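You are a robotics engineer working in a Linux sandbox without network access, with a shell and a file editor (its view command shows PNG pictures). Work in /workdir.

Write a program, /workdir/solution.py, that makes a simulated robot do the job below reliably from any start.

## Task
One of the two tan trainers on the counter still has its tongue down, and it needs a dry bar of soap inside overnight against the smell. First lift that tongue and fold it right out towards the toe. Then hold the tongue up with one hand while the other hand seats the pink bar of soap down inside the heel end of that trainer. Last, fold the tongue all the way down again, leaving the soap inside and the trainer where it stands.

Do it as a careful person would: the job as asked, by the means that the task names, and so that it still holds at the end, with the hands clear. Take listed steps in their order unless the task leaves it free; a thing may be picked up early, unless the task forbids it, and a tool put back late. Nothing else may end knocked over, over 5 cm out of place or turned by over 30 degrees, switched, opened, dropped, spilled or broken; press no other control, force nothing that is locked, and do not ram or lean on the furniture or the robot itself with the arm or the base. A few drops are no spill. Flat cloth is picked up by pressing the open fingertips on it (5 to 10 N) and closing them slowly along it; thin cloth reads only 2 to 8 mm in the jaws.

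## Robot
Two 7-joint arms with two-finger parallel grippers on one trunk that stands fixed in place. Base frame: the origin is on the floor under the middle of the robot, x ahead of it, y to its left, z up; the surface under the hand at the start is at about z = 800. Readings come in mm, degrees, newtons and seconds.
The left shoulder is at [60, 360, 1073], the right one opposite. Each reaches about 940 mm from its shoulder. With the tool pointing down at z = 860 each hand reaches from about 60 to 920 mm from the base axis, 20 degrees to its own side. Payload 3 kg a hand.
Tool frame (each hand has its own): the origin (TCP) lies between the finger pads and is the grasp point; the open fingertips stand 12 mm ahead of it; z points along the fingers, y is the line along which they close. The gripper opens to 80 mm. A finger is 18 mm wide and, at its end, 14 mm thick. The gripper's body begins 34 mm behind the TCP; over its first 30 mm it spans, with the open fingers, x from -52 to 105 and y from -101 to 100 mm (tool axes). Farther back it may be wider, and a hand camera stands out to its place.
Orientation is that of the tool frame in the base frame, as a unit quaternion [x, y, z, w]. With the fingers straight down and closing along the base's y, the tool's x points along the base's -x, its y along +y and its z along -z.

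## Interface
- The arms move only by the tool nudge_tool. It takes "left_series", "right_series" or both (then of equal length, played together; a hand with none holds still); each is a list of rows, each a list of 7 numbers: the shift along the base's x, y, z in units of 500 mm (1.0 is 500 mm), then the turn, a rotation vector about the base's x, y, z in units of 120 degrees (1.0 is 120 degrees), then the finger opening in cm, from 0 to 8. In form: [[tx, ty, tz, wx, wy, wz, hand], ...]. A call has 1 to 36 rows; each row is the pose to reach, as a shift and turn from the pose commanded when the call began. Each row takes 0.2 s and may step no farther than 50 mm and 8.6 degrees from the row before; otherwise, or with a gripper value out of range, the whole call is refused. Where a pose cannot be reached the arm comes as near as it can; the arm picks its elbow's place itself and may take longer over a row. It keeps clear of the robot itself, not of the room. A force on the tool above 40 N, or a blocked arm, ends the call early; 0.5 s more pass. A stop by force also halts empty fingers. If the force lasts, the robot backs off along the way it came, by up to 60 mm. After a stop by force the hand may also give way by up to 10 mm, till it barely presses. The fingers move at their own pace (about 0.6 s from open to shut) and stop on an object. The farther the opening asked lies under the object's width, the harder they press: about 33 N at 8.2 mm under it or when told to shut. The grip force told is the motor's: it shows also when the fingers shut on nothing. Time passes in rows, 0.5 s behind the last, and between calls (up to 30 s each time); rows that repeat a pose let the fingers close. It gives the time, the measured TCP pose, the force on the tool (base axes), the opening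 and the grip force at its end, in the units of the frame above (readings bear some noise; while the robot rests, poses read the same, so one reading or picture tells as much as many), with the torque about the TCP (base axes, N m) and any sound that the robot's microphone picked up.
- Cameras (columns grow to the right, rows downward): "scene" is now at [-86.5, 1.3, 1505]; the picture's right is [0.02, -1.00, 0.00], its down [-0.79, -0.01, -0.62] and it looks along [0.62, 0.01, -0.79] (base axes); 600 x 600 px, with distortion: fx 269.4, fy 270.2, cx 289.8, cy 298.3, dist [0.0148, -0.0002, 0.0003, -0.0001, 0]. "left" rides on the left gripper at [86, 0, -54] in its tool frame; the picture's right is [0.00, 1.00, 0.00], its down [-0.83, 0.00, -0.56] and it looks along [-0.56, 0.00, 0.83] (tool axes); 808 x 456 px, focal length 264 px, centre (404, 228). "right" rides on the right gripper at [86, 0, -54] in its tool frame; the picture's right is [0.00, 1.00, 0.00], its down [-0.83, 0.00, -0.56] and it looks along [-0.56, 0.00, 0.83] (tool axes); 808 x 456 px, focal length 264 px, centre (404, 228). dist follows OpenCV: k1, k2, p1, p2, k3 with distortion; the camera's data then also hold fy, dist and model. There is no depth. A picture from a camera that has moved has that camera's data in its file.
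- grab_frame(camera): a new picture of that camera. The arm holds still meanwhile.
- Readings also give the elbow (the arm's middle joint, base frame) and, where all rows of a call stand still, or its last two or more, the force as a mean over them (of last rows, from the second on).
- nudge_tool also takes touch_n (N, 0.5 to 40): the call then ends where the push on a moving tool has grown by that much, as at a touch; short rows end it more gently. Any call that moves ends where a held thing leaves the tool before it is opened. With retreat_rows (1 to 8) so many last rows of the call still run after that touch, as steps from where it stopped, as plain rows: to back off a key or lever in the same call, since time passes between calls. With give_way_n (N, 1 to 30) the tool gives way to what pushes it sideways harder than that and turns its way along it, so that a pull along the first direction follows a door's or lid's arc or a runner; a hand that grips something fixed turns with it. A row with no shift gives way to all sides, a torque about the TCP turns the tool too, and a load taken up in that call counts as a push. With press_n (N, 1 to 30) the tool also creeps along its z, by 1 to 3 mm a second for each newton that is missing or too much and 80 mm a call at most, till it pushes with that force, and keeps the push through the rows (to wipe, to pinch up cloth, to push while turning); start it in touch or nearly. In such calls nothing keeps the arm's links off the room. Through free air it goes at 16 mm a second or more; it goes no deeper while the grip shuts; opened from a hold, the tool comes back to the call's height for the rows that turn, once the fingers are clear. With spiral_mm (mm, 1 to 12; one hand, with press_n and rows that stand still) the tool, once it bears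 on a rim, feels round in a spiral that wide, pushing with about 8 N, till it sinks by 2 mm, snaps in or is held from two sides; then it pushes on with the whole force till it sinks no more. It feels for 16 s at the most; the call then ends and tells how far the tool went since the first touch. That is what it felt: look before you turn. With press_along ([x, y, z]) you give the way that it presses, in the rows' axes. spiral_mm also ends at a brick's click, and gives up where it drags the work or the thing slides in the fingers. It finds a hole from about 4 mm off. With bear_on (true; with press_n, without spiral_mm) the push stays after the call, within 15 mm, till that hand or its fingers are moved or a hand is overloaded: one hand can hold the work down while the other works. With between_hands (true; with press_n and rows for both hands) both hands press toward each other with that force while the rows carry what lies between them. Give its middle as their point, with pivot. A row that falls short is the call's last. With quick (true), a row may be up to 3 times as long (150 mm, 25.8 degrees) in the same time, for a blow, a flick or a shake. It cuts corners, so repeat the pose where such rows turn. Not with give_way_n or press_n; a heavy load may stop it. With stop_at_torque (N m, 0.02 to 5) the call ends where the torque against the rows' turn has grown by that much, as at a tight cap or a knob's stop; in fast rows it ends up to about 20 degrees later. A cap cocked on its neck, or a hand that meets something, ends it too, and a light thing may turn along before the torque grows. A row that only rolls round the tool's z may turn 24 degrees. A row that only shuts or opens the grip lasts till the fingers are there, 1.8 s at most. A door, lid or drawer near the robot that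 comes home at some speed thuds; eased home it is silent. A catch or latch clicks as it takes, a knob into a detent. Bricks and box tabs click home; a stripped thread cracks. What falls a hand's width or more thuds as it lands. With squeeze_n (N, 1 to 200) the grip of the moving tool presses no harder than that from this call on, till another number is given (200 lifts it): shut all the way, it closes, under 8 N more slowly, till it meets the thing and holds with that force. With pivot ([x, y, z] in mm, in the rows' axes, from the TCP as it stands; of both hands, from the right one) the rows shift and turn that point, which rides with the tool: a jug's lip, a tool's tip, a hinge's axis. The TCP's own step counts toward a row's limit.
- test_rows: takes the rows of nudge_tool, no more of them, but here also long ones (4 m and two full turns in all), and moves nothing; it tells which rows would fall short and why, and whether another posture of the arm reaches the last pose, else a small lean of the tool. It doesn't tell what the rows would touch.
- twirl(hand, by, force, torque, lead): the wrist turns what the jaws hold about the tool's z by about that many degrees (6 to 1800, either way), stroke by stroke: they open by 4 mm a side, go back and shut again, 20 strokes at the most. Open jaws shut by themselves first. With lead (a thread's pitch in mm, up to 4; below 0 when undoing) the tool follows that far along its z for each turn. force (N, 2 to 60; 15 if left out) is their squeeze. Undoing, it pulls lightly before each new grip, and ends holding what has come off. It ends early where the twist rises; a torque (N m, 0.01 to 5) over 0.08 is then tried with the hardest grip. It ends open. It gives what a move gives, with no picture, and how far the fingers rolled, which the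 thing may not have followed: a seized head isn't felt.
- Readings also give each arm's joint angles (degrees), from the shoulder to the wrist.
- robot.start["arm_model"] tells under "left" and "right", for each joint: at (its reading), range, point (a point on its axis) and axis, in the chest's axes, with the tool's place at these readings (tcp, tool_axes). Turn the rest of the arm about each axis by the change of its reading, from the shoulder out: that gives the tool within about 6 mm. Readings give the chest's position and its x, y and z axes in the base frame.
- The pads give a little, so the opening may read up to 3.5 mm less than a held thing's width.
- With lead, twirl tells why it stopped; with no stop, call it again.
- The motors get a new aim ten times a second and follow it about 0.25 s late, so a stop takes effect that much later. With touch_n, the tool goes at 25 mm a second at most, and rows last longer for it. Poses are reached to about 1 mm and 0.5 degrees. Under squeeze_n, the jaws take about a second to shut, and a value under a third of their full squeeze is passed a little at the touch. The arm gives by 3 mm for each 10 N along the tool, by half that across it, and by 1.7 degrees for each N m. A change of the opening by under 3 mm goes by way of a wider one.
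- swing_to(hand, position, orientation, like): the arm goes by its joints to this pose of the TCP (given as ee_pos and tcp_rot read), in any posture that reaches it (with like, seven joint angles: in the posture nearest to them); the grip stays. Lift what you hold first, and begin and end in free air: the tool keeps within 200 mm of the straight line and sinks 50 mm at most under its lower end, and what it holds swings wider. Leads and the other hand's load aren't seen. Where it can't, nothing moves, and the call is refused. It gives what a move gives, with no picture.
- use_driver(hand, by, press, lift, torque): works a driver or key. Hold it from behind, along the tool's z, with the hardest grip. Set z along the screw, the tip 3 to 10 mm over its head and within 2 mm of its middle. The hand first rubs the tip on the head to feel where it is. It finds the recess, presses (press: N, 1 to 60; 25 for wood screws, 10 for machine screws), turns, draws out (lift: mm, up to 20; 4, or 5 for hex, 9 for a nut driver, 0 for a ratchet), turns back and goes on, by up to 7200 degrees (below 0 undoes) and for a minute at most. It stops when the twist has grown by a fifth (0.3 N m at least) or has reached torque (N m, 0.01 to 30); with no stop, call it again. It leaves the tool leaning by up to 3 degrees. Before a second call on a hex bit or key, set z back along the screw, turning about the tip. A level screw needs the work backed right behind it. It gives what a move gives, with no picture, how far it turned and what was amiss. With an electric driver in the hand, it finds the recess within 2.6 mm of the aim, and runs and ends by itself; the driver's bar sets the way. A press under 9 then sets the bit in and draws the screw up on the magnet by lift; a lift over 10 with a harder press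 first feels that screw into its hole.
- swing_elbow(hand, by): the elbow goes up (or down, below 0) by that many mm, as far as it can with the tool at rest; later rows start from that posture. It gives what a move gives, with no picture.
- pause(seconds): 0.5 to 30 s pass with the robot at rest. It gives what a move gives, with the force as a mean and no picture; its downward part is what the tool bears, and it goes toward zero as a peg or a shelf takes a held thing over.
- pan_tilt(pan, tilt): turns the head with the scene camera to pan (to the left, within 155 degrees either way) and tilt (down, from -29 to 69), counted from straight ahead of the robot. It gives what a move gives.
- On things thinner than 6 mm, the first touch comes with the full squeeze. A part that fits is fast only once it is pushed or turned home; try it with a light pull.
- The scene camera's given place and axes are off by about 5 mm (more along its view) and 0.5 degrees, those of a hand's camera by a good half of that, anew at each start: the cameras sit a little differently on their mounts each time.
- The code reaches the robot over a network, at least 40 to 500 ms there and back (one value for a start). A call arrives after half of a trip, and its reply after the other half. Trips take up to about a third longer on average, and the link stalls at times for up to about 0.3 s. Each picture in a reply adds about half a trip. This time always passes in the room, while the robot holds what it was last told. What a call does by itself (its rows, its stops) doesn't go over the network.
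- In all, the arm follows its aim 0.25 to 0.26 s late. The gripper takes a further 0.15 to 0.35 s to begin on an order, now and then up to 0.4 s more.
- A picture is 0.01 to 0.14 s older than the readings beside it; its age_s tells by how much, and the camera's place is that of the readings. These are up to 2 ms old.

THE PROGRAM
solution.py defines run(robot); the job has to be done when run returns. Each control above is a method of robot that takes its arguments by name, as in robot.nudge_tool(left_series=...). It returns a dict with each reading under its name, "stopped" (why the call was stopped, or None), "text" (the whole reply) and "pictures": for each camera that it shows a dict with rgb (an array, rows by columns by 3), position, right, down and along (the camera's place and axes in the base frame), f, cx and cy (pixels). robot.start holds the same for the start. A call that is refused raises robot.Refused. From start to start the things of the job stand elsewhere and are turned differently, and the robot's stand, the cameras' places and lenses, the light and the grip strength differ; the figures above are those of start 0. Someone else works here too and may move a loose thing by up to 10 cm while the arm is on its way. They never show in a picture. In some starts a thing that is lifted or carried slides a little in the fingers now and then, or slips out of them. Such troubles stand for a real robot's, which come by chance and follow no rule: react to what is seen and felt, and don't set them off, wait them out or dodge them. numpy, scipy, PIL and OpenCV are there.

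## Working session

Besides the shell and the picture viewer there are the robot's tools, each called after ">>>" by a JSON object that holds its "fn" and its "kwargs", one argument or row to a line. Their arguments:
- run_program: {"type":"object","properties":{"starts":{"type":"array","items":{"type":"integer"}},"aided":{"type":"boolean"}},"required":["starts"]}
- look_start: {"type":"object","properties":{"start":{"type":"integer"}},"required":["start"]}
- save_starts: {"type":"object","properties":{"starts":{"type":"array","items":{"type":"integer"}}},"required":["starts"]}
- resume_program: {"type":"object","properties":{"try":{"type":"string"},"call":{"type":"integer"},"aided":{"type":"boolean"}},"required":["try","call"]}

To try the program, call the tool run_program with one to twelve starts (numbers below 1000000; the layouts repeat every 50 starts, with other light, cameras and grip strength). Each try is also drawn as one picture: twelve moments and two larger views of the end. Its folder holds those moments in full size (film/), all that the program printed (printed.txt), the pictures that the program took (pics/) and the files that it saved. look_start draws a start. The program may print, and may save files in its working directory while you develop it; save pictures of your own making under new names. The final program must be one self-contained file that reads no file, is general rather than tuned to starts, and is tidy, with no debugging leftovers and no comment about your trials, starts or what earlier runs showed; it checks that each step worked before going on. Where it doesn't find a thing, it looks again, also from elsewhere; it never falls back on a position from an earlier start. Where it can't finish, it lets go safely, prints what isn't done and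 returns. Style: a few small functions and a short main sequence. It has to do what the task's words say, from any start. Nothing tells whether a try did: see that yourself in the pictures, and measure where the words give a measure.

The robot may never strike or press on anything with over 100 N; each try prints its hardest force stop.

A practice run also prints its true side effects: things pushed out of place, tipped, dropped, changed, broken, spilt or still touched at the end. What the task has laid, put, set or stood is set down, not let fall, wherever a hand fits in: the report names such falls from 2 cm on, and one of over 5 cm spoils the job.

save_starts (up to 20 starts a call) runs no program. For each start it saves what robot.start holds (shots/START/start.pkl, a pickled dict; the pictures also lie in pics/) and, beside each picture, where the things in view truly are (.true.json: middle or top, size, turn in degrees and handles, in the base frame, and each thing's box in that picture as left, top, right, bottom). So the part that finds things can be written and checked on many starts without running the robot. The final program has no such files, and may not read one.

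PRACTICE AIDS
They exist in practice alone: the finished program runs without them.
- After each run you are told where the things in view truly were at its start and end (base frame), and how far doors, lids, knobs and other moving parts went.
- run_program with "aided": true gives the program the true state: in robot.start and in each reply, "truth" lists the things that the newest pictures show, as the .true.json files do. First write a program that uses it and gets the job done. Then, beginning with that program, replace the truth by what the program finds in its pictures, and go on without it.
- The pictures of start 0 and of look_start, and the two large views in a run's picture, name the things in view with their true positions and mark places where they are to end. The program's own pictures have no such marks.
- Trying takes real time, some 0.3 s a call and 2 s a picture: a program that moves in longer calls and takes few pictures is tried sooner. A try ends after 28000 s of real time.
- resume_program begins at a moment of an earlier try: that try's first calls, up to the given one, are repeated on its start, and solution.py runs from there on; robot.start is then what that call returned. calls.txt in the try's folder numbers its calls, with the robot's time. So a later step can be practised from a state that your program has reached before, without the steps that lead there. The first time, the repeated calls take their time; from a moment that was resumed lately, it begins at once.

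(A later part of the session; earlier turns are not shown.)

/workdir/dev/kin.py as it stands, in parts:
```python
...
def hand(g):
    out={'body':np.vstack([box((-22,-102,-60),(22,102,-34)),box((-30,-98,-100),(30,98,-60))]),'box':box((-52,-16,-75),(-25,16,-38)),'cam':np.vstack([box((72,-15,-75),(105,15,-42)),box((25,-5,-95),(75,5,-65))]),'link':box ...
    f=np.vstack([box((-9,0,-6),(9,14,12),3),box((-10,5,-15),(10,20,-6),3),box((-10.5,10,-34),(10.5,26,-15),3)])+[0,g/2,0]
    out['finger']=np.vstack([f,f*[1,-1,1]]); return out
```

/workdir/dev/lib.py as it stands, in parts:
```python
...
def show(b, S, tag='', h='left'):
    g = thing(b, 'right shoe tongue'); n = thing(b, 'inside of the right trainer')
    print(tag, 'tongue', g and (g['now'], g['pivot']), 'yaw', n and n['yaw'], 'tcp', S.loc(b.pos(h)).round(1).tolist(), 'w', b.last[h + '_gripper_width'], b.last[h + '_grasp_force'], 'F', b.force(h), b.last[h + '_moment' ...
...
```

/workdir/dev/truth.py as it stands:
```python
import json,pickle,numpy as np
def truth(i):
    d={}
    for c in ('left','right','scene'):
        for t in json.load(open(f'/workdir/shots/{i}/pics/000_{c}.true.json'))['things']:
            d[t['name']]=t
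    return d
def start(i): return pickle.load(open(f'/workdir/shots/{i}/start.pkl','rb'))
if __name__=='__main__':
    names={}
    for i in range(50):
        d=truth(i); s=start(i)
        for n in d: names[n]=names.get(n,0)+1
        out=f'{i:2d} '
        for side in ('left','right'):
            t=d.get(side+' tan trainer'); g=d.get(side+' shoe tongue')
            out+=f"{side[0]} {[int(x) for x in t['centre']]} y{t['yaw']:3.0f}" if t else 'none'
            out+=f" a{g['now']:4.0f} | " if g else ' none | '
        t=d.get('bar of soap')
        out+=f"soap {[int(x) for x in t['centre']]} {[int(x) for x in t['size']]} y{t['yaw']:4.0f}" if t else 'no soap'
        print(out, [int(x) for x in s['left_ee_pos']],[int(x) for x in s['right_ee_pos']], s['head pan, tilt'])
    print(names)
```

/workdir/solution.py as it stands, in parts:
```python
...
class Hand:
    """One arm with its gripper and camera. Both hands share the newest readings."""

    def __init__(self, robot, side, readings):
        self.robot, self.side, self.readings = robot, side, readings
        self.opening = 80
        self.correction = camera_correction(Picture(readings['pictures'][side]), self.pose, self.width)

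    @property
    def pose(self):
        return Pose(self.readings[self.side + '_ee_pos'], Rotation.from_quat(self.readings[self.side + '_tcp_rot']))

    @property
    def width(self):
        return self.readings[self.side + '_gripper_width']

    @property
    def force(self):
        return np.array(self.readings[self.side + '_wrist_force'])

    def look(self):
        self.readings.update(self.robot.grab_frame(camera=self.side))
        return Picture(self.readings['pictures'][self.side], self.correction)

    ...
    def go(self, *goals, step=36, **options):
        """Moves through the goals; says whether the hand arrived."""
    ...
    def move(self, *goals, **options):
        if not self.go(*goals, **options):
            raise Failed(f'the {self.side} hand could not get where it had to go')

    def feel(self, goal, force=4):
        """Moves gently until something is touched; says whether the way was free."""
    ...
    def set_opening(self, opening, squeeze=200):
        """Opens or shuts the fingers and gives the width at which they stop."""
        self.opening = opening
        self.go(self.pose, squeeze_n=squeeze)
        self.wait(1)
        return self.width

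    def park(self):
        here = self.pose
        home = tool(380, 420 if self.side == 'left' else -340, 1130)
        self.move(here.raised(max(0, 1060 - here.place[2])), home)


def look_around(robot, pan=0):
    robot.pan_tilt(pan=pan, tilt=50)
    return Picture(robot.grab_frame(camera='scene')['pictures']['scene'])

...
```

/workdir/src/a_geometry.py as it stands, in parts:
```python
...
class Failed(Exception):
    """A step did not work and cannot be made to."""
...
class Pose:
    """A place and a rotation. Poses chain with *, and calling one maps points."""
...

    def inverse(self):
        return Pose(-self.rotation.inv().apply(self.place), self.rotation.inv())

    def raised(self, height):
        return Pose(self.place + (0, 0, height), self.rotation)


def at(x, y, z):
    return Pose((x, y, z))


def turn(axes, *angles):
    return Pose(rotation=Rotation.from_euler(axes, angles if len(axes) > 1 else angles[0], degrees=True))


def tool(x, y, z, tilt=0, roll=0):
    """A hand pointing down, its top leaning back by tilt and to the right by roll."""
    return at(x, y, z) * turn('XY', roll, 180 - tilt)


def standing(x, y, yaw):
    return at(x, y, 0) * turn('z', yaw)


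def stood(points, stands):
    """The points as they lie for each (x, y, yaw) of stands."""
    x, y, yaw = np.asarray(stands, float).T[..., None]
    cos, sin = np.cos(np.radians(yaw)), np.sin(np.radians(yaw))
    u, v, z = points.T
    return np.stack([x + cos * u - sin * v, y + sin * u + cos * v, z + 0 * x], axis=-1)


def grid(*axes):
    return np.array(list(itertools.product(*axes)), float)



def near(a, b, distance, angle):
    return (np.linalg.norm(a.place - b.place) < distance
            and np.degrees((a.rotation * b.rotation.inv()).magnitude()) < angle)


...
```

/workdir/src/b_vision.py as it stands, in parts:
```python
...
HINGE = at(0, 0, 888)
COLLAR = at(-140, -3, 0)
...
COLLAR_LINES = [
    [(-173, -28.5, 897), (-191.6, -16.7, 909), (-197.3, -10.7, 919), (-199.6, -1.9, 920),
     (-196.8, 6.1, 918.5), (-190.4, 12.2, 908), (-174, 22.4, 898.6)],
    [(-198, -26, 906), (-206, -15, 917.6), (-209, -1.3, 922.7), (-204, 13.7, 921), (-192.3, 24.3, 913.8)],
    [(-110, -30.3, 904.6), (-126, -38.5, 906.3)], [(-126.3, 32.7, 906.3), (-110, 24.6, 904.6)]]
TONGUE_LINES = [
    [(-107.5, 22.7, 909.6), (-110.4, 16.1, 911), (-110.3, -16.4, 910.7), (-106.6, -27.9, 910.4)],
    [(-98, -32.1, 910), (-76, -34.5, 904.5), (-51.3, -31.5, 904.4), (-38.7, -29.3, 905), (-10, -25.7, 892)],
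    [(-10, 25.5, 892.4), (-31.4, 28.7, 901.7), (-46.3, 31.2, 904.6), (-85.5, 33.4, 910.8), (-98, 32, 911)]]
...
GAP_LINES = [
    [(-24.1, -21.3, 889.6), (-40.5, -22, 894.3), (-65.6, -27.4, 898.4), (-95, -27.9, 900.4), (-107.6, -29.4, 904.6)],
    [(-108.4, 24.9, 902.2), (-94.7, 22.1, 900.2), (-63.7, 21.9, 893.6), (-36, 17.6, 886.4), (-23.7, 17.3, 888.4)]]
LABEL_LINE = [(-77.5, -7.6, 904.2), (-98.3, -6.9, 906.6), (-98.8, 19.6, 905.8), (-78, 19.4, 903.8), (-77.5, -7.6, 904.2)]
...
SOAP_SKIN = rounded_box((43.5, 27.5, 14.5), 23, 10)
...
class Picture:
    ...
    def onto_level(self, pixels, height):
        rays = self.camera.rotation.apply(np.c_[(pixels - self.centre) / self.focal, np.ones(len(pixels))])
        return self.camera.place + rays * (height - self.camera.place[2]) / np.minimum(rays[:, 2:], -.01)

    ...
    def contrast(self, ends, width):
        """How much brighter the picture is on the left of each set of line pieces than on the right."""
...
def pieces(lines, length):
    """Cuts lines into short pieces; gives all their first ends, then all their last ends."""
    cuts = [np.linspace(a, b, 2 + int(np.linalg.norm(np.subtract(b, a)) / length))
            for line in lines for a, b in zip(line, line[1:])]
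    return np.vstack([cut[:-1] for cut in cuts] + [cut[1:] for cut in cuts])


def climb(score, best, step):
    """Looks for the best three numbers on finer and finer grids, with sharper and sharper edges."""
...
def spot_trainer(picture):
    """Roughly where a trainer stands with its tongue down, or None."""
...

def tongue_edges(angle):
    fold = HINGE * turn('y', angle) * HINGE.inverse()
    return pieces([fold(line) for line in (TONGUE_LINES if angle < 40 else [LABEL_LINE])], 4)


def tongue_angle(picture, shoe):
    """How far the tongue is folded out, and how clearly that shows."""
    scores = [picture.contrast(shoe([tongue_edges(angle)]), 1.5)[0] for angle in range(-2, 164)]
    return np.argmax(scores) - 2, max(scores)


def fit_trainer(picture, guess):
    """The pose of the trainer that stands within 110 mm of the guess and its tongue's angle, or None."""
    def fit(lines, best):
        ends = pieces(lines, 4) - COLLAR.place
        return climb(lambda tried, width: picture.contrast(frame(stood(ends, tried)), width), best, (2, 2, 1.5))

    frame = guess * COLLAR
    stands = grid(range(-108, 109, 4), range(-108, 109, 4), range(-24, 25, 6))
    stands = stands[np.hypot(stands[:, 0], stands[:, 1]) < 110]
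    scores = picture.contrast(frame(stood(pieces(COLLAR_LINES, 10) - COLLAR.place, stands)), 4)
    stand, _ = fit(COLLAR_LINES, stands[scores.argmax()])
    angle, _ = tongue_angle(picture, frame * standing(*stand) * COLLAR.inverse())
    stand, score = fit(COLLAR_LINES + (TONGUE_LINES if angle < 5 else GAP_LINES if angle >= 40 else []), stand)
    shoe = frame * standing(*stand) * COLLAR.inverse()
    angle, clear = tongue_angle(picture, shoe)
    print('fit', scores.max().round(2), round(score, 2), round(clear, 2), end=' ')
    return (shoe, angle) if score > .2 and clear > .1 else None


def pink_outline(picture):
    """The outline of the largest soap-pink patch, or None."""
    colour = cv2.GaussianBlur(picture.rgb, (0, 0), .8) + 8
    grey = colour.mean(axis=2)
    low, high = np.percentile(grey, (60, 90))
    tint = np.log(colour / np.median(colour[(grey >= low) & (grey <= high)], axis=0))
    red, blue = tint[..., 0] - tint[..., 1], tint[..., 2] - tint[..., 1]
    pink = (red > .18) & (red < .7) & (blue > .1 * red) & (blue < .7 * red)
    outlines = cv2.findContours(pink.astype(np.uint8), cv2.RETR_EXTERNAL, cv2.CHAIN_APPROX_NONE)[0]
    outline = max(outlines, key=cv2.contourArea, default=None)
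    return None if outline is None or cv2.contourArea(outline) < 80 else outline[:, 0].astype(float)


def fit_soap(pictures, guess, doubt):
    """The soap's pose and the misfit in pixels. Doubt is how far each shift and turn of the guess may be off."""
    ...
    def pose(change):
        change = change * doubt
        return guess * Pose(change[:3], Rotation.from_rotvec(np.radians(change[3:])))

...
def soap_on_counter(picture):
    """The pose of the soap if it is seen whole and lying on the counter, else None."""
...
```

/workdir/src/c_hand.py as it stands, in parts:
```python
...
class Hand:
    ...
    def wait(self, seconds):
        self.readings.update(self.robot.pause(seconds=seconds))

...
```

```bash
cd /workdir; python - <<'E'
s=open('src/b_vision.py').read()
a=s.index('def tongue_edges('); b=s.index('def pink_outline(')
s=s[:a]+'''def tongue_angle(picture, shoe):
    """How far the tongue is folded out: from its label if that shows, else from its upper face."""
    def best(lines, angles):
        ends = HINGE.inverse()(pieces(lines, 4))
        scores = picture.contrast(np.array([(shoe * HINGE * turn('y', a))(ends) for a in angles]), 1.5)
        return angles[scores.argmax()], scores.max()

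    angle, score = best([LABEL_LINE], range(45, 164))
    return angle if score > .4 else best(TONGUE_LINES, range(-2, 45))[0]


def fit_trainer(picture, guess):
    """The pose of the trainer that stands within 110 mm of the guess and its tongue's angle, or None."""
    def fit(lines, start):
        ends = pieces(lines, 4) - COLLAR.place
        best, score = climb(lambda tried, width: picture.contrast(frame(stood(ends, tried)), width), start, (2, 2, 1.5))
        return best, frame * standing(*best) * COLLAR.inverse(), score

    frame = guess * COLLAR
    stands = grid(range(-108, 109, 4), range(-108, 109, 4), range(-24, 25, 6))
    stands = stands[np.hypot(stands[:, 0], stands[:, 1]) < 110]
    scores = picture.contrast(frame(stood(pieces(COLLAR_LINES, 10) - COLLAR.place, stands)), 4)
    stand, shoe, _ = fit(COLLAR_LINES, stands[scores.argmax()])
    angle = tongue_angle(picture, shoe)
    _, shoe, score = fit(COLLAR_LINES + (TONGUE_LINES if angle < 5 else GAP_LINES if angle >= 45 else []), stand)
    return (shoe, tongue_angle(picture, shoe)) if score > .22 else None


'''+s[b:]
open('src/b_vision.py','w').write(s)
E
cat > src/d_tongue.py <<'E'

# ---------------------------------------------------------------- the tongue

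LEFT_SHOULDER = np.array([60, 360, 1073])
VIEW = tool(-100, 0, 1020, tilt=-8)
RIGHT_OUT, HELD_UP = 159, 151


def find_trainer(robot):
    for pan in (0, 20, -20):
        shoe = spot_trainer(look_around(robot, pan))
        if shoe:
            return shoe
    raise Failed('no trainer with its tongue down is in sight')


def inspect_trainer(left, shoe):
    """Looks from above until the trainer is where it was expected; gives its pose and the tongue's angle."""
    view = VIEW
    for _ in range(5):
        left.move(shoe * view)
        found = fit_trainer(left.look(), shoe)
        if found and view is VIEW and near(found[0], shoe, 15, 6):
            return found
        shoe, view = (found[0], VIEW) if found else (shoe, at(-50, 0, 90) * VIEW)
    raise Failed('the trainer cannot be made out from above')


def stretch(pose):
    """The distance from the left shoulder to the wrist for this pose of the hand."""
    x, y, z = (pose * at(0, 0, -207)).inverse()(LEFT_SHOULDER)
    return np.hypot(np.hypot(x, y) - 88, z)


def upright(poses):
    """The first of these poses that the left arm reaches with a little to spare."""
    return min(poses, key=lambda pose: max(stretch(pose), 711))


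def tongue_grip(shoe, angle, roll=0):
    """The left hand's pose for a pinch across the tongue's widest part."""
    spot = (HINGE * turn('y', angle + 15))((-90, 0, 0))
    tilts = range(-6, 40) if roll else np.arange(max(0, angle - 90) / 4, 40)
    return upright(shoe * tool(*spot, tilt, roll) * at(0, 0, 0 if roll else -3) for tilt in tilts)


def clear_of(grip):
    return upright(grip * turn('y', -tilt) * at(0, 0, -50) for tilt in range(20))


def holds_tongue(left):
    return 58 < left.width < 74


def pinch_tongue(left, grip):
    left.move(clear_of(grip))
    if left.feel(grip):
        left.set_opening(0, squeeze=6)
    return holds_tongue(left) and left.opening == 0


def release_tongue(left):
    left.set_opening(80)
    left.go(clear_of(left.pose))


def fold_tongue(left, shoe, angle, *stops):
    """Pinches the tongue, leads it round its hinge to each stop in turn, and looks at what came of it."""
    if pinch_tongue(left, tongue_grip(shoe, angle)):
        for stop in stops:
            while angle != stop and holds_tongue(left):
                leg = np.clip(stop, angle - 30, angle + 30)
                left.go(*[tongue_grip(shoe, a) for a in np.linspace(angle, leg, 6)[1:]])
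                angle = leg
    release_tongue(left)
    return inspect_trainer(left, shoe)


def open_tongue(left, shoe):
    shoe, angle = inspect_trainer(left, shoe)
    for _ in range(3):
        shoe, angle = fold_tongue(left, shoe, angle, RIGHT_OUT, HELD_UP)
        if angle > HELD_UP - 8:
            return shoe
    raise Failed('the tongue does not fold out')


def hold_tongue(left, shoe):
    """Takes hold of the open tongue, leaning left to leave the other arm room over the heel."""
    for _ in range(3):
        shoe, angle = inspect_trainer(left, shoe)
        if angle < HELD_UP - 15:
            shoe = open_tongue(left, shoe)
        elif pinch_tongue(left, tongue_grip(shoe, angle, roll=-15)):
            return shoe
        else:
            release_tongue(left)
    raise Failed('the open tongue cannot be held')


def press_tongue(left, shoe):
    left.move(shoe * tool(-85, 0, 960))
    left.set_opening(0)
    left.feel(shoe * tool(-85, 0, 915), force=3)
    left.move(shoe * tool(-85, 0, 960))
    left.set_opening(80)
    return inspect_trainer(left, shoe)


def close_tongue(left, shoe):
    shoe, angle = inspect_trainer(left, shoe)
    for _ in range(3):
        if angle > 10:
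            shoe, angle = fold_tongue(left, shoe, angle, 0)
        if angle <= 10:
            shoe, angle = press_tongue(left, shoe)
        if angle <= 2:
            return shoe
    raise Failed('the tongue does not stay down')
E
cat > src/e_soap.py <<'E'

# ---------------------------------------------------------------- the soap

# The two grips, in the soap's frame, and the soap's pose as it changes hands.
WIDTH_GRIP = tool(25, 0, 1, tilt=-20) * at(0, 0, -3)
THICKNESS_GRIP = turn('x', 90) * tool(0, 0, 13, tilt=33) * at(0, 0, -3)
MEETING = at(420, -100, 1000) * turn('ZX', 50, -45)
HAND_CORNERS = np.vstack([grid((-22, 22), np.linspace(-102, 102, 7), [-34]), [(-52, 0, -38), (105, 0, -42)]])
FOOTBED = 836


class Slipped(Exception):
    """The soap is not in the fingers as it should be."""


def check_grip(hand, narrowest, widest):
    if not narrowest < hand.width < widest:
        raise Slipped


def find_soap(robot):
    for pan in (0, -25, 25):
        soap = soap_on_counter(look_around(robot, pan))
        if soap:
            return soap
    raise Failed('the soap is not in sight on the counter')


def from_trainer(shoe, points):
    """The level offsets of points from the trainer's centre line."""
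    local = shoe.inverse()(points)[..., :2]
    return local - np.clip(local, (-160, 0), (40, 130))


def pick_grip(left, soap, shoe):
    """A grip on one end of the soap that is in reach and clear of the trainers, or None."""
    for end in sorted((soap, soap * turn('z', 180)), key=lambda pose: abs(pose.yaw)):
        grip = end * WIDTH_GRIP
        clear = np.linalg.norm(from_trainer(shoe, grip(HAND_CORNERS)), axis=1).min() > 64
        if abs(end.yaw) < 110 and clear and stretch(grip.raised(140)) < 711 and left.reaches(grip.raised(110), grip):
            return grip
    return None


def drag_soap(right, soap, shoe):
    """Slides the soap under the fingertips to the free part of the counter behind the heel."""
    away = from_trainer(shoe, soap.place)
    down = turn('z', shoe.yaw + np.clip(np.degrees(np.arctan2(-away[1], -away[0])), 0, 90)) * tool(0, 0, 0)
    right.move(Pose(soap.place, down.rotation).raised(150))
    soap = soap_on_counter(right.look()) or soap
    top = Pose(soap.place, down.rotation).raised(27)
    right.move(top.raised(25))
    right.set_opening(0)
    if not right.feel(top.raised(-8)) and near(right.pose, top, 8, 5):
        right.go(Pose(shoe((-290, -170, top.place[2])), down.rotation), step=8, press_n=6)
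    right.move(right.pose.raised(40))
    right.set_opening(80)
    right.park()


def pick_soap(robot, left, right, shoe):
    """The left hand takes the soap across its width, once a close look has shown it where it was expected."""
    soap = None
    for _ in range(8):
        if soap is None:
            left.park()
            soap = find_soap(robot)
        grip = pick_grip(left, soap, shoe)
        if grip is None:
            left.park()
            drag_soap(right, soap, shoe)
            soap = None
            continue
        left.move(grip.raised(max(110, min(180, left.pose.place[2] - grip.place[2]))), grip.raised(110))
        soap = soap_on_counter(left.look())
        closer = soap and pick_grip(left, soap, shoe)
        if closer and near(closer, grip, 25, 12):
            left.move(closer.raised(40))
            if left.feel(closer) and 48 < left.set_opening(0) < 62:
                return
            left.set_opening(80)
            left.move(closer.raised(110))
            soap = soap_on_counter(left.look())
    raise Failed('the soap cannot be picked up')


def hand_over(left, right):
    """The right hand takes the soap from the left, across its thickness."""
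    left.move(left.pose.raised(140), MEETING * WIDTH_GRIP, step=25)
    check_grip(left, 45, 62)
    right.opening = 46
    right.move(MEETING * THICKNESS_GRIP * at(0, 0, -150), MEETING * THICKNESS_GRIP * at(0, 0, -60))
    soap, misfit = fit_soap([left.look(), right.look()], left.pose * WIDTH_GRIP.inverse(), (8, 2, 5, 3, 20, 3))
    check_grip(left, 45, 62)
    right.move(soap * THICKNESS_GRIP * at(0, 0, -50))
    if misfit > 4 or not right.feel(soap * THICKNESS_GRIP):
        raise Slipped
    right.set_opening(0)
    check_grip(right, 22, 34)
    left.set_opening(66)
    left.move(left.pose * at(0, 0, -80))
    left.opening = 80


def in_collar(shoe, u, z, tilt=17, roll=7):
    """The right hand's pose with its fingers passing through the middle of the collar."""
    return shoe * tool(u, COLLAR.place[1] + (904 - min(z, 940)) * np.tan(np.radians(roll)), z, tilt, roll)


def beside(shoe):
    return shoe * tool(-260, -230, 985, 20, 18)


def lower_soap(right, shoe):
    """Stands the soap on edge on the footbed and lets go of it there."""
    right.move(shoe * tool(-150, -120, 975, 20, 18), step=25)
    for shift in (0, -4, 4):
        soap, _ = fit_soap([right.look()], right.pose * THICKNESS_GRIP.inverse(), (8, 8, 1, 3, 2, 15))
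        check_grip(right, 22, 34)
        held = right.pose.inverse() * soap
        ahead = (tool(0, 0, 0, 17, 7) * held).place[0]
        u = np.clip(-143 - ahead, -145, -137) + shift
        right.move(shoe * tool(u, -8, 975, 20, 18), step=25)
        right.feel(in_collar(shoe, u, 950))
        right.feel(in_collar(shoe, u, 876))
        check_grip(right, 22, 34)
        if (right.pose * held)(SOAP_SKIN)[:, 2].min() < FOOTBED + 10:
            right.set_opening(35)
            right.move(right.pose * at(0, 0, -40), step=10)
            return
        right.move(in_collar(shoe, u, 950), shoe * tool(u, -8, 975, 20, 18), step=10)
    raise Failed('the soap does not go down into the heel')


def lay_flat(right, shoe):
    """Tips the soap over by wiping across its upper edge, until it is felt to lie flat."""
    def finger(v, z):
        return shoe * tool(-142, v, z, 13, 4)

    right.move(finger(-3, 922))
    right.set_opening(0)
    for _ in range(4):
        right.feel(finger(-3, 872), force=3)
        flat = right.pose.place[2] < 886
        right.move(finger(-3, 922), step=10)
        if flat:
            return
        right.move(finger(14, 920))
        right.feel(finger(14, 880), force=3)
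        right.go(finger(-17, right.pose.place[2]), step=1.5, press_n=4)
        right.go(*[right.pose] * 10, press_n=8)
        right.move(finger(-8, 922), step=10)
    raise Failed('the soap does not lie flat in the heel')


def soap_in_heel(picture, shoe):
    outline = pink_outline(picture)
    if outline is None:
        return False
    u, v, _ = shoe.inverse()(picture.onto_level(outline, FOOTBED + 20)).mean(axis=0)
    return -190 < u < -105 and abs(v) < 30


def seat_soap(robot, left, right, shoe):
    pick_soap(robot, left, right, shoe)
    hand_over(left, right)
    right.move(right.pose * at(0, 0, -30), beside(shoe), step=25)
    shoe = hold_tongue(left, shoe)
    lower_soap(right, shoe)
    lay_flat(right, shoe)
    right.move(in_collar(shoe, -142, 945), shoe * tool(-150, -120, 975, 20, 18), beside(shoe))
    right.opening = 80
    release_tongue(left)
    return shoe
E
cat > src/f_main.py <<'E'

# ---------------------------------------------------------------- the job

def run(robot):
    readings = dict(robot.start)
    left, right = Hand(robot, 'left', readings), Hand(robot, 'right', readings)
    left.park()
    right.park()
    shoe = open_tongue(left, find_trainer(robot))
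    shoe = seat_soap(robot, left, right, shoe)
    right.park()
    shoe = close_tongue(left, shoe)
    print(soap_in_heel(left.look(), shoe))
    left.park()
E
python - <<'E'
s=open('/workdir/src/a_geometry.py').read()
s=s.replace('''    def inverse(self):''','''    @property
    def yaw(self):
        x, y, _ = self.rotation.apply((1, 0, 0))
        return np.degrees(np.arctan2(y, x))

    def inverse(self):''')
open('/workdir/src/a_geometry.py','w').write(s)
E
cat > dev/debug.py <<'E'


# ---- development tracing
np.set_printoptions(suppress=True, linewidth=200, precision=1)
_S = {}
def _thing(name):
    for t in _S['readings'].get('truth', []):
        if t['name'] == name: return t
def _pp(p):
    return None if p is None else f"{p.place.round(1).tolist()} yaw {p.yaw:.1f}"
def _loc(p):
    return (_S['shoe'].inverse()(p) if 'shoe' in _S else np.array(p)).round(1).tolist()
def _truth():
    s, g = _thing('bar of soap'), _thing('right shoe tongue')
    return (f" | soap {_loc(s['centre'])} y{s['yaw']:.0f} t{s['tilt']} z{s['foot_top_z']}" if s else '') + (f" tongue {g['now']} {_loc(g['pivot'])[:2]}" if g else '')
def _wrap(name, show, owner=None):
    f = getattr(owner, name) if owner else globals()[name]
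    def g(*a, **k):
        try: r = f(*a, **k)
        except Exception as e:
            print(f"  {name} RAISED {type(e).__name__} {e}"); raise
        t = show(r, *a, **k)
        if t is not None: print(f"{_S['readings']['t']:5.0f} {name} {t}")
        return r
    setattr(owner, name, g) if owner else globals().__setitem__(name, g)
_init = Hand.__init__
def _i(self, robot, side, readings):
    _S['readings'] = readings; _S[side] = self; _init(self, robot, side, readings)
Hand.__init__ = _i
def _ft(r, p, g):
    if r: _S['shoe'] = r[0]
    return (f"{_pp(r[0])} angle {r[1]}" if r else 'None') + _truth()
_wrap('fit_trainer', _ft)
def _fs(r, ps, g, d):
    e = g.inverse() * r[0]
    return f"{_loc(r[0].place)} yaw {r[0].yaw:.0f} misfit {r[1]:.1f} vs guess {e.place} {e.rotation.as_rotvec(degrees=True)}" + _truth()
_wrap('fit_soap', _fs)
_wrap('feel', lambda r, h, goal, **k: f"{h.side} {r} at {_loc(h.pose.place)} off {h.pose.place - goal.place} F {h.force} w {h.width}" + _truth(), Hand)
_wrap('set_opening', lambda r, h, o, **k: f"{h.side} {o} -> {r}" if o == 0 else None, Hand)
_wrap('go', lambda r, h, *g, **k: (f"{h.side} {r} at {_loc(h.pose.place)} goal {_loc(g[-1].place)} rot {np.degrees((h.pose.rotation * g[-1].rotation.inv()).magnitude()):.1f} F {h.force} w {h.width} stop {h.readings['stopped']} {'' if h.readings['stopped'] or r else h.readings['text'][:200]}" + _truth()) if (not r and 'touch_n' not in k) or 'press_n' in k else None, Hand)
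_wrap('pick_grip', lambda r, l, s, sh: None if r else 'None for ' + _pp(s))
E
cat > build.sh <<'E'
#!/bin/sh
# build.sh [debug]
cd /workdir; cat src/*.py > solution.py; [ "$1" = debug ] && cat dev/debug.py >> solution.py; python -m py_compile solution.py && echo built
E
chmod +x build.sh; ./build.sh debug
cat > dev/t5.py <<'E'
import sys,glob; sys.path.insert(0,'/workdir/dev')
exec(''.join(open(f).read() for f in sorted(glob.glob('/workdir/src/*.py'))))
import truth
class L:
    def reaches(s,*a): return True
for i in range(50):
    T=truth.truth(i); g=T['right shoe tongue']; b=T['bar of soap']; S=standing(*g['pivot'][:2],8); so=at(*b['centre'])*turn('z',b['yaw'])
    G=pick_grip(L(),so,S)
    if G is None or abs((G*WIDTH_GRIP.inverse()).yaw)>75: print(i,b['centre'],b['yaw'],G and round((G*WIDTH_GRIP.inverse()).yaw),[(round(e.yaw),round(stretch((e*WIDTH_GRIP).raised(140))),round(np.linalg.norm(from_trainer(S,(e*WIDTH_GRIP)(HAND_CORNERS)),axis=1).min())) for e in (so,so*turn('z',180))])
S=standing(760,23,8)
for a in (0,60,90,110,130,151,159):
    G=tongue_grip(S,a); C=clear_of(G); print(a,stretch(G).round(),(S.inverse()*G).rotation.as_euler('XYZ',degrees=True).round(),stretch(C).round(),(S.inverse()*C).rotation.as_euler('XYZ',degrees=True).round())
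G=tongue_grip(S,151,-15); C=clear_of(G); print(stretch(G).round(),(S.inverse()*G).rotation.as_euler('XYZ',degrees=True).round(),stretch(C).round(),(S.inverse()*C).rotation.as_euler('XYZ',degrees=True).round())
E
python dev/t5.py
```

```text
built
3 [480.0, -172.0, 815.0] -98.0 82 [(-98, 671, 177), (82, 532, 148)]
8 [450.0, -211.0, 815.0] -104.0 76 [(-104, 682, 223), (76, 549, 194)]
17 [365.0, -69.0, 815.0] 79.0 79 [(79, 384, 111), (-101, 523, 180)]
21 [380.0, -174.0, 815.0] 104.0 -76 [(104, 450, 148), (-76, 642, 216)]
23 [472.0, -214.0, 815.0] 122.0 None [(122, 530, 163), (-58, 729, 226)]
25 [376.0, -66.0, 815.0] -81.0 -81 [(-81, 545, 138), (99, 367, 94)]
26 [467.0, -74.0, 815.0] 88.0 88 [(88, 449, 76), (-92, 591, 148)]
29 [441.0, -179.0, 815.0] 82.0 82 [(82, 511, 173), (-98, 657, 200)]
31 [458.0, -180.0, 815.0] -100.0 80 [(-100, 664, 182), (80, 526, 145)]
35 [558.0, -26.0, 815.0] 14.0 None [(14, 617, 26), (-166, 493, 34)]
36 [438.0, -133.0, 815.0] -85.0 -85 [(-85, 630, 141), (95, 461, 69)]
42 [468.0, -209.0, 815.0] 129.0 None [(129, 523, 108), (-51, 723, 159)]
43 [475.0, -159.0, 815.0] 93.0 -87 [(93, 507, 149), (-87, 670, 199)]
49 [399.0, -162.0, 815.0] 88.0 88 [(88, 465, 89), (-92, 629, 117)]
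0 620.0 [ 180.    0. -180.] 626.0 [ 180.    0. -180.]
60 679.0 [ 180.    0. -180.] 689.0 [ 180.    0. -180.]
90 711.0 [-180.    2.  180.] 711.0 [-180.    4.  180.]
110 710.0 [-180.    9.  180.] 708.0 [-180.   10.  180.]
130 709.0 [ 180.   15. -180.] 703.0 [ 180.   15. -180.]
151 710.0 [-180.   18.  180.] 700.0 [-180.   18.  180.]
159 709.0 [-180.   19.  180.] 697.0 [-180.   19.  180.]
709.0 [ 165.   10. -180.] 698.0 [ 165.   10. -180.]
```

>>> {"fn": "run_program", "kwargs": {
  "starts": [0],
  "aided": true
}}

```text
start 0: the program ran to its end; ended at 239 s after 155 calls; force stops 0; side effects: none; picture: runs/026_start0/film.png
truly, at the start (base frame, mm): right shoe tongue middle [652.0, 64.0, 904.0], turned to -0.0 degrees (shut 0.0, open 160.0); bar of soap middle [370.0, -86.0, 815.0], turned -7.0 degrees; inside of the right trainer top [645.0, 61.0, 836.0], turned 8.0 degrees; tile cleaner bottle trigger middle [847.0, -306.0, 1025.0], turned to -0.0 degrees (shut 0.0, open 20.0); toothbrush middle [688.0, 338.0, 863.0], turned 51.0 degrees; clear plastic box middle [697.0, 336.0, 830.0], turned -78.0 degrees; left tan trainer middle [661.0, 192.0, 861.0], turned 10.0 degrees; left shoe tongue middle [786.0, 214.0, 892.0], turned to 159.7 degrees (shut 0.0, open 160.0); clear lid middle [696.0, 341.0, 802.0], turned -78.0 degrees; spray head middle [819.0, 633.0, 1105.0], turned to 0.0 degrees (shut -25.0, open 30.0); dial middle [720.0, -350.0, 848.0], turned to 0.0 degrees (shut 0.0, open 355.0); dryer door middle [596.0, -606.0, 1022.0], turned to 0.0 degrees (shut 0.0, open 115.0); tile cleaner bottle middle [860.0, -340.0, 935.0], turned -70.0 degrees; bottle cap middle [904.0, 126.0, 1028.0], turned -140.0 degrees; right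 tan trainer middle [644.0, 63.0, 861.0], turned 8.0 degrees; sponge middle [750.0, -265.0, 816.0]
truly, at the end (base frame, mm): right shoe tongue middle [652.0, 66.0, 904.0], turned to -0.0 degrees (shut 0.0, open 160.0); bar of soap middle [569.0, 52.0, 851.0], turned 2.0 degrees; inside of the right trainer top [645.0, 63.0, 836.0], turned 7.0 degrees; dryer door middle [596.0, -606.0, 1022.0], turned to 0.0 degrees (shut 0.0, open 115.0); shoelace middle [582.0, -336.0, 802.0]; shoelace middle [583.0, -191.0, 802.0]; toothbrush middle [688.0, 338.0, 863.0], turned 51.0 degrees; dial middle [720.0, -350.0, 848.0], turned to 0.0 degrees (shut 0.0, open 355.0); clear plastic box middle [697.0, 336.0, 830.0], turned -78.0 degrees
truly, parts that move: right shoe tongue turns from 0 (shut) to 160 (open) degrees: -0 at the start, -0 to 159.4 on the way, -0 at the end; tile cleaner bottle trigger turns from 0 (shut) to 20 (open) degrees: -0 at the start, -0 to -0 on the way, -0 at the end; left shoe tongue turns from 0 (shut) to 160 (open) degrees: 159.7 at the start, 159.7 to 159.7 on the way, 159.7 at the end; spray head turns from -25 (shut) to 30 (open) degrees: 0 at the start, 0 to 0 on the way, 0 at the end; dial turns from 0 (shut) to 355 (open) degrees: 0 at the start, 0 to 0 on the way, 0 at the end; dryer door turns from 0 (shut) to 115 (open) degrees: 0 at the start, 0 to 0 on the way, 0 at the end
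3 z[934.0, 1012.0] tongue 151.3 [-0.9, -0.5]
   92 feel left True at [87.6, -1.5, 911.4] off [ 0.5 -1.4  1.6] F [ 0.1 -0.3 -0.5] w 79.9 | soap [-265.4, -226.8, 973.0] y15 t63 z[934.0, 1012.0] tongue 151.3 [-0.9, -0.5]
   96 set_opening left 0 -> 65.5
   98 fit_soap [-149.1, -114.9, 959.2] yaw 14 misfit 1.3 vs guess [ 1.1  1.2 -0.9] [ 3.4 -0.8  2.3] | soap [-152.6, -115.3, 963.0] y15 t63 z[924.0, 1002.0] tongue 151.3 [-0.9, -0.5]
  102 feel right True at [-140.0, -7.4, 951.8] off [1.1 0.1 1.8] F [-0.4  0.2 -0.2] w 28.1 | soap [-145.4, -6.1, 940.0] y14 t74 z[898.0, 981.0] tongue 151.2 [-0.9, -0.5]
  113 feel right False at [-141.7, -0.3, 888.4] off [-0.6 -0.8 12.4] F [ 1.2  1.  -0.4] w 28.0 | soap [-147.3, 1.2, 876.0] y13 t75 z[835.0, 917.0] tongue 151.3 [-0.9, -0.5]
  126 set_opening right 0 -> 0.0
  138 feel right False at [-141.2, -2.8, 905.9] off [ 0.7  0.3 33.9] F [-0.9 -0.4 -0.1] w 0.0 | soap [-150.6, 5.8, 864.0] y4 t85 z[830.0, 899.0] tongue 150.7 [-1.8, 0.7]
  152 feel right False at [-142.4, 14.0, 906.9] off [-0.4 -0.1 26.9] F [ 1.  -0.5  0.6] w 0.0 | soap [-150.6, 5.8, 864.0] y4 t85 z[830.0, 898.0] tongue 150.8 [-1.8, 0.7]
  157 go right True at [-141.4, -17.3, 905.5] goal [-142.0, -17.0, 906.9] rot 0.2 F [-0.3 -0.2  2. ] w 0.0 stop None  | soap [-151.6, -7.2, 864.0] y3 t57 z[828.0, 901.0] tongue 150.7 [-1.8, 0.7]
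  159 go right True at [-139.8, -16.8, 903.7] goal [-141.4, -17.3, 905.5] rot 0.2 F [-0.6 -2.1  8.3] w 0.0 stop None  | soap [-151.6, -7.2, 863.0] y2 t55 z[827.0, 900.0] tongue 150.7 [-1.8, 0.7]
  174 feel right False at [-142.7, -4.6, 879.7] off [-0.5 -1.7  7.7] F [-0.4 -0.5  2. ] w 0.0 | soap [-145.5, -0.1, 851.0] y0 t6 z[831.0, 871.0] tongue 150.7 [-1.8, 0.7]
  187 fit_trainer [711.0, 74.4, 0.0] yaw 7.5 angle 150 | soap [-144.7, -3.5, 851.0] y0 t5 z[831.0, 871.0] tongue 150.7 [-1.0, -0.3]
  194 feel left True at [87.0, 1.7, 913.6] off [ 0.6  1.8 -0.6] F [ 0.6 -0.3  0. ] w 80.2 | soap [-144.7, -3.5, 851.0] y0 t5 z[831.0, 871.0] tongue 150.7 [-1.0, -0.3]
  198 set_opening left 0 -> 66.8
  212 fit_trainer [711.2, 74.0, 0.0] yaw 7.4 angle 1 | soap [-143.9, -3.5, 851.0] y2 t5 z[832.0, 870.0] tongue 1.8 [-1.2, 0.2]
  217 set_opening left 0 -> 0.1
  228 feel left False at [-85.6, 0.6, 926.3] off [-0.7  0.5 11.3] F [-0.5  0.4  1.9] w 0.1 | soap [-143.9, -3.5, 851.0] y2 t5 z[832.0, 870.0] tongue -0.0 [-1.2, 0.2]
  233 fit_trainer [710.5, 74.0, 0.0] yaw 7.4 angle -1 | soap [-143.1, -3.7, 851.0] y2 t5 z[832.0, 870.0] tongue -0.0 [-0.5, 0.0]
True
```

View /workdir/runs/026_start0/film.png

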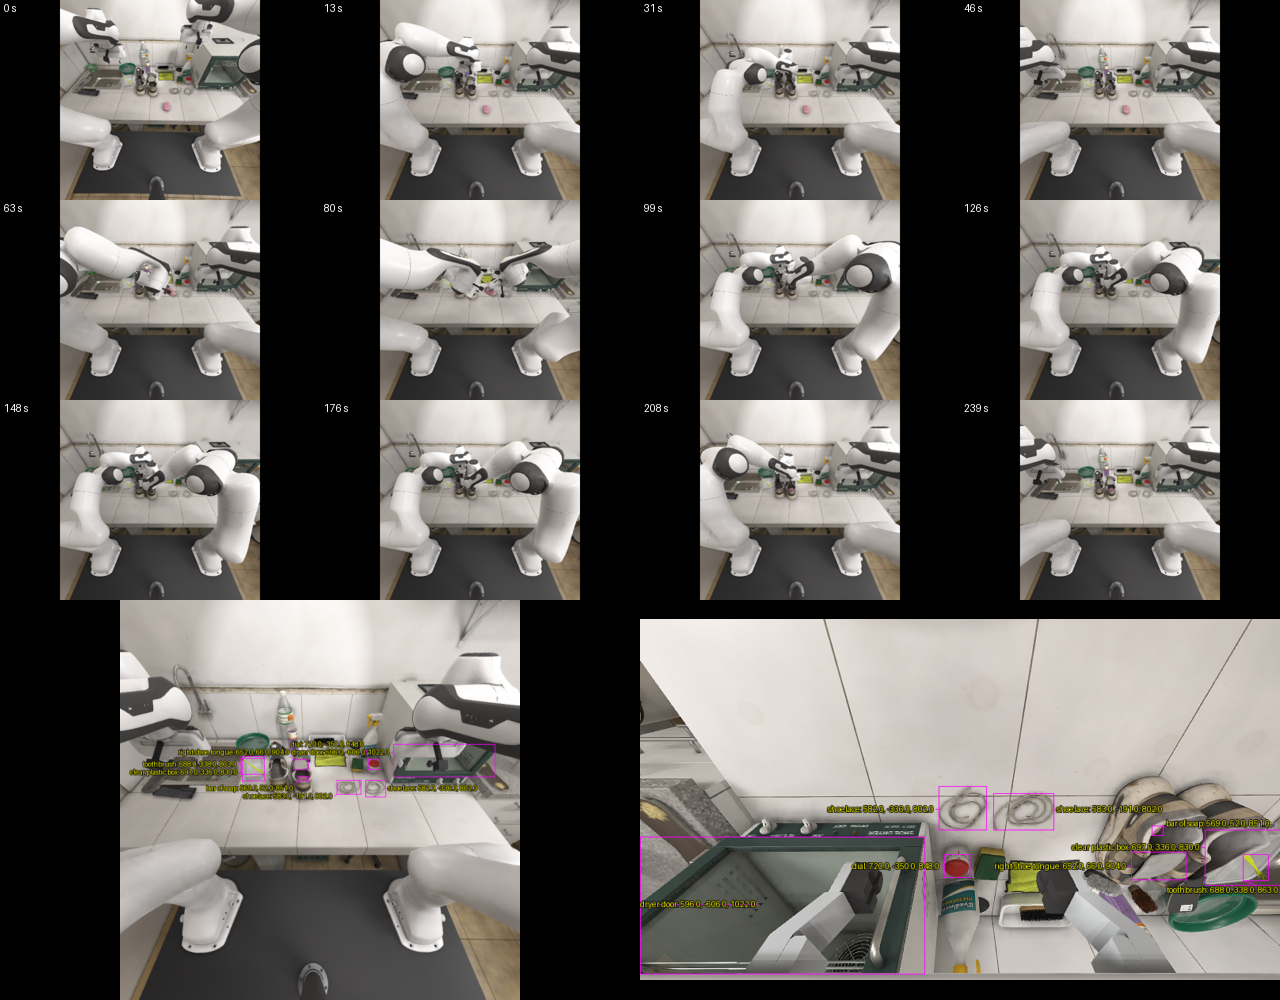

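```bash
cd /workdir; head -22 runs/026_start0/printed.txt | cut -c1-220; cp solution.py dev/first_full.py
```

```text
   11 fit_trainer [710.7, 72.9, 0.0] yaw 7.8 angle 0 | soap [-359.2, -111.0, 815.0] y-7 t0 z[800.0, 830.0] tongue -0.0 [-0.7, 0.2]
   13 fit_trainer [710.5, 73.1, 0.0] yaw 8.0 angle 0 | soap [-359.4, -109.9, 815.0] y-7 t0 z[800.0, 830.0] tongue -0.0 [-0.5, -0.0]
   19 feel left True at [-87.3, -0.9, 914.8] off [-0.2 -0.9  0.5] F [0.8 0.7 0. ] w 79.9 | soap [-359.4, -109.9, 815.0] y-7 t0 z[800.0, 830.0] tongue -0.0 [-0.5, -0.0]
   22 set_opening left 0 -> 67.4
   40 fit_trainer [711.9, 73.5, 0.0] yaw 8.4 angle 151 | soap [-361.5, -107.6, 815.0] y-7 t0 z[800.0, 830.0] tongue 151.3 [-0.9, -0.3]
   45 fit_soap [-353.5, -105.2, 815.0] yaw 174 misfit 0.4 vs guess [-0.7 -0.   0. ] [0.  0.  0.8] | soap [-361.5, -107.6, 815.0] y-7 t0 z[800.0, 830.0] tongue 151.3 [-0.9, -0.3]
   50 fit_soap [-361.0, -107.6, 815.0] yaw -7 misfit 0.8 vs guess [0.6 0.1 0. ] [0. 0. 0.] | soap [-361.5, -107.6, 815.0] y-7 t0 z[800.0, 830.0] tongue 151.3 [-0.9, -0.3]
   56 feel left True at [-336.6, -115.6, 817.4] off [-0.6 -1.3 -1.4] F [ 0.1  0.3 -0.6] w 79.8 | soap [-361.5, -107.6, 815.0] y-7 t0 z[800.0, 830.0] tongue 151.3 [-0.9, -0.3]
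   59 set_opening left 0 -> 52.0
   66 fit_soap [-314.2, -126.8, 998.9] yaw 49 misfit 1.2 vs guess [2.  2.2 0.3] [-6.6  1.6  0.5] | soap [-315.1, -128.7, 1001.0] y50 t44 z[970.0, 1032.0] tongue 151.3 [-0.9, -0.3]
   72 feel right True at [-308.2, -134.4, 1010.6] off [ 0.7  0.8 -0.4] F [-0.3 -1.1  1.5] w 46.2 | soap [-315.1, -128.7, 1001.0] y50 t44 z[970.0, 1032.0] tongue 151.3 [-0.9, -0.3]
   75 set_opening right 0 -> 28.7
   85 fit_trainer [711.8, 73.6, 0.0] yaw 8.5 angle 151 | soap [-265.4, -226.8, 973.0] y15 t63 z[934.0, 1012.0] tongue 151.3 [-0.9, -0.5]
   92 feel left True at [87.6, -1.5, 911.4] off [ 0.5 -1.4  1.6] F [ 0.1 -0.3 -0.5] w 79.9 | soap [-265.4, -226.8, 973.0] y15 t63 z[934.0, 1012.0] tongue 151.3 [-0.9, -0.5]
   96 set_opening left 0 -> 65.5
   98 fit_soap [-149.1, -114.9, 959.2] yaw 14 misfit 1.3 vs guess [ 1.1  1.2 -0.9] [ 3.4 -0.8  2.3] | soap [-152.6, -115.3, 963.0] y15 t63 z[924.0, 1002.0] tongue 151.3 [-0.9, -0.5]
  102 feel right True at [-140.0, -7.4, 951.8] off [1.1 0.1 1.8] F [-0.4  0.2 -0.2] w 28.1 | soap [-145.4, -6.1, 940.0] y14 t74 z[898.0, 981.0] tongue 151.2 [-0.9, -0.5]
  113 feel right False at [-141.7, -0.3, 888.4] off [-0.6 -0.8 12.4] F [ 1.2  1.  -0.4] w 28.0 | soap [-147.3, 1.2, 876.0] y13 t75 z[835.0, 917.0] tongue 151.3 [-0.9, -0.5]
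  126 set_opening right 0 -> 0.0
  138 feel right False at [-141.2, -2.8, 905.9] off [ 0.7  0.3 33.9] F [-0.9 -0.4 -0.1] w 0.0 | soap [-150.6, 5.8, 864.0] y4 t85 z[830.0, 899.0] tongue 150.7 [-1.8, 0.7]
  152 feel right False at [-142.4, 14.0, 906.9] off [-0.4 -0.1 26.9] F [ 1.  -0.5  0.6] w 0.0 | soap [-150.6, 5.8, 864.0] y4 t85 z[830.0, 898.0] tongue 150.8 [-1.8, 0.7]
  157 go right True at [-141.4, -17.3, 905.5] goal [-142.0, -17.0, 906.9] rot 0.2 F [-0.3 -0.2  2. ] w 0.0 stop None  | soap [-151.6, -7.2, 864.0] y3 t57 z[828.0, 901.0] tongue 150.7 [-1.8, 0.7]
```

```bash
cd /workdir; python - <<'E'
s=open('src/c_hand.py').read()
s=s.replace('''        for _ in range(5):
            if self.go(goal, step=4, touch_n=force):
                return True
            self.wait(.5)
            if np.linalg.norm(self.force - free) > .6 * force:
                break
''','''        for _ in range(5):
            before = self.pose
            if self.go(goal, step=4, touch_n=force):
                return True
            self.wait(.5)
            if np.linalg.norm(self.force - free) > .75 * force or near(self.pose, before, 1.5, 1):
                break
''')
open('src/c_hand.py','w').write(s)
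s=open('dev/debug.py').read()
s=s.replace("_S = {}\n","_S = {}\ndef _log(t):\n    with open('trace.txt', 'a') as f: f.write(t + '\\n')\n").replace('print(f"  {name} RAISED','_log(f"  {name} RAISED').replace('''print(f"{_S['readings']['t']''','''_log(f"{_S['readings']['t']''')
s+='''
for _n in ('pick_soap', 'hand_over', 'hold_tongue', 'lower_soap', 'lay_flat', 'drag_soap', 'close_tongue', 'open_tongue'): _wrap(_n, lambda r, *a, **k: 'done' + _truth())
'''
open('dev/debug.py','w').write(s)
E
./build.sh debug
```

```text
built
```

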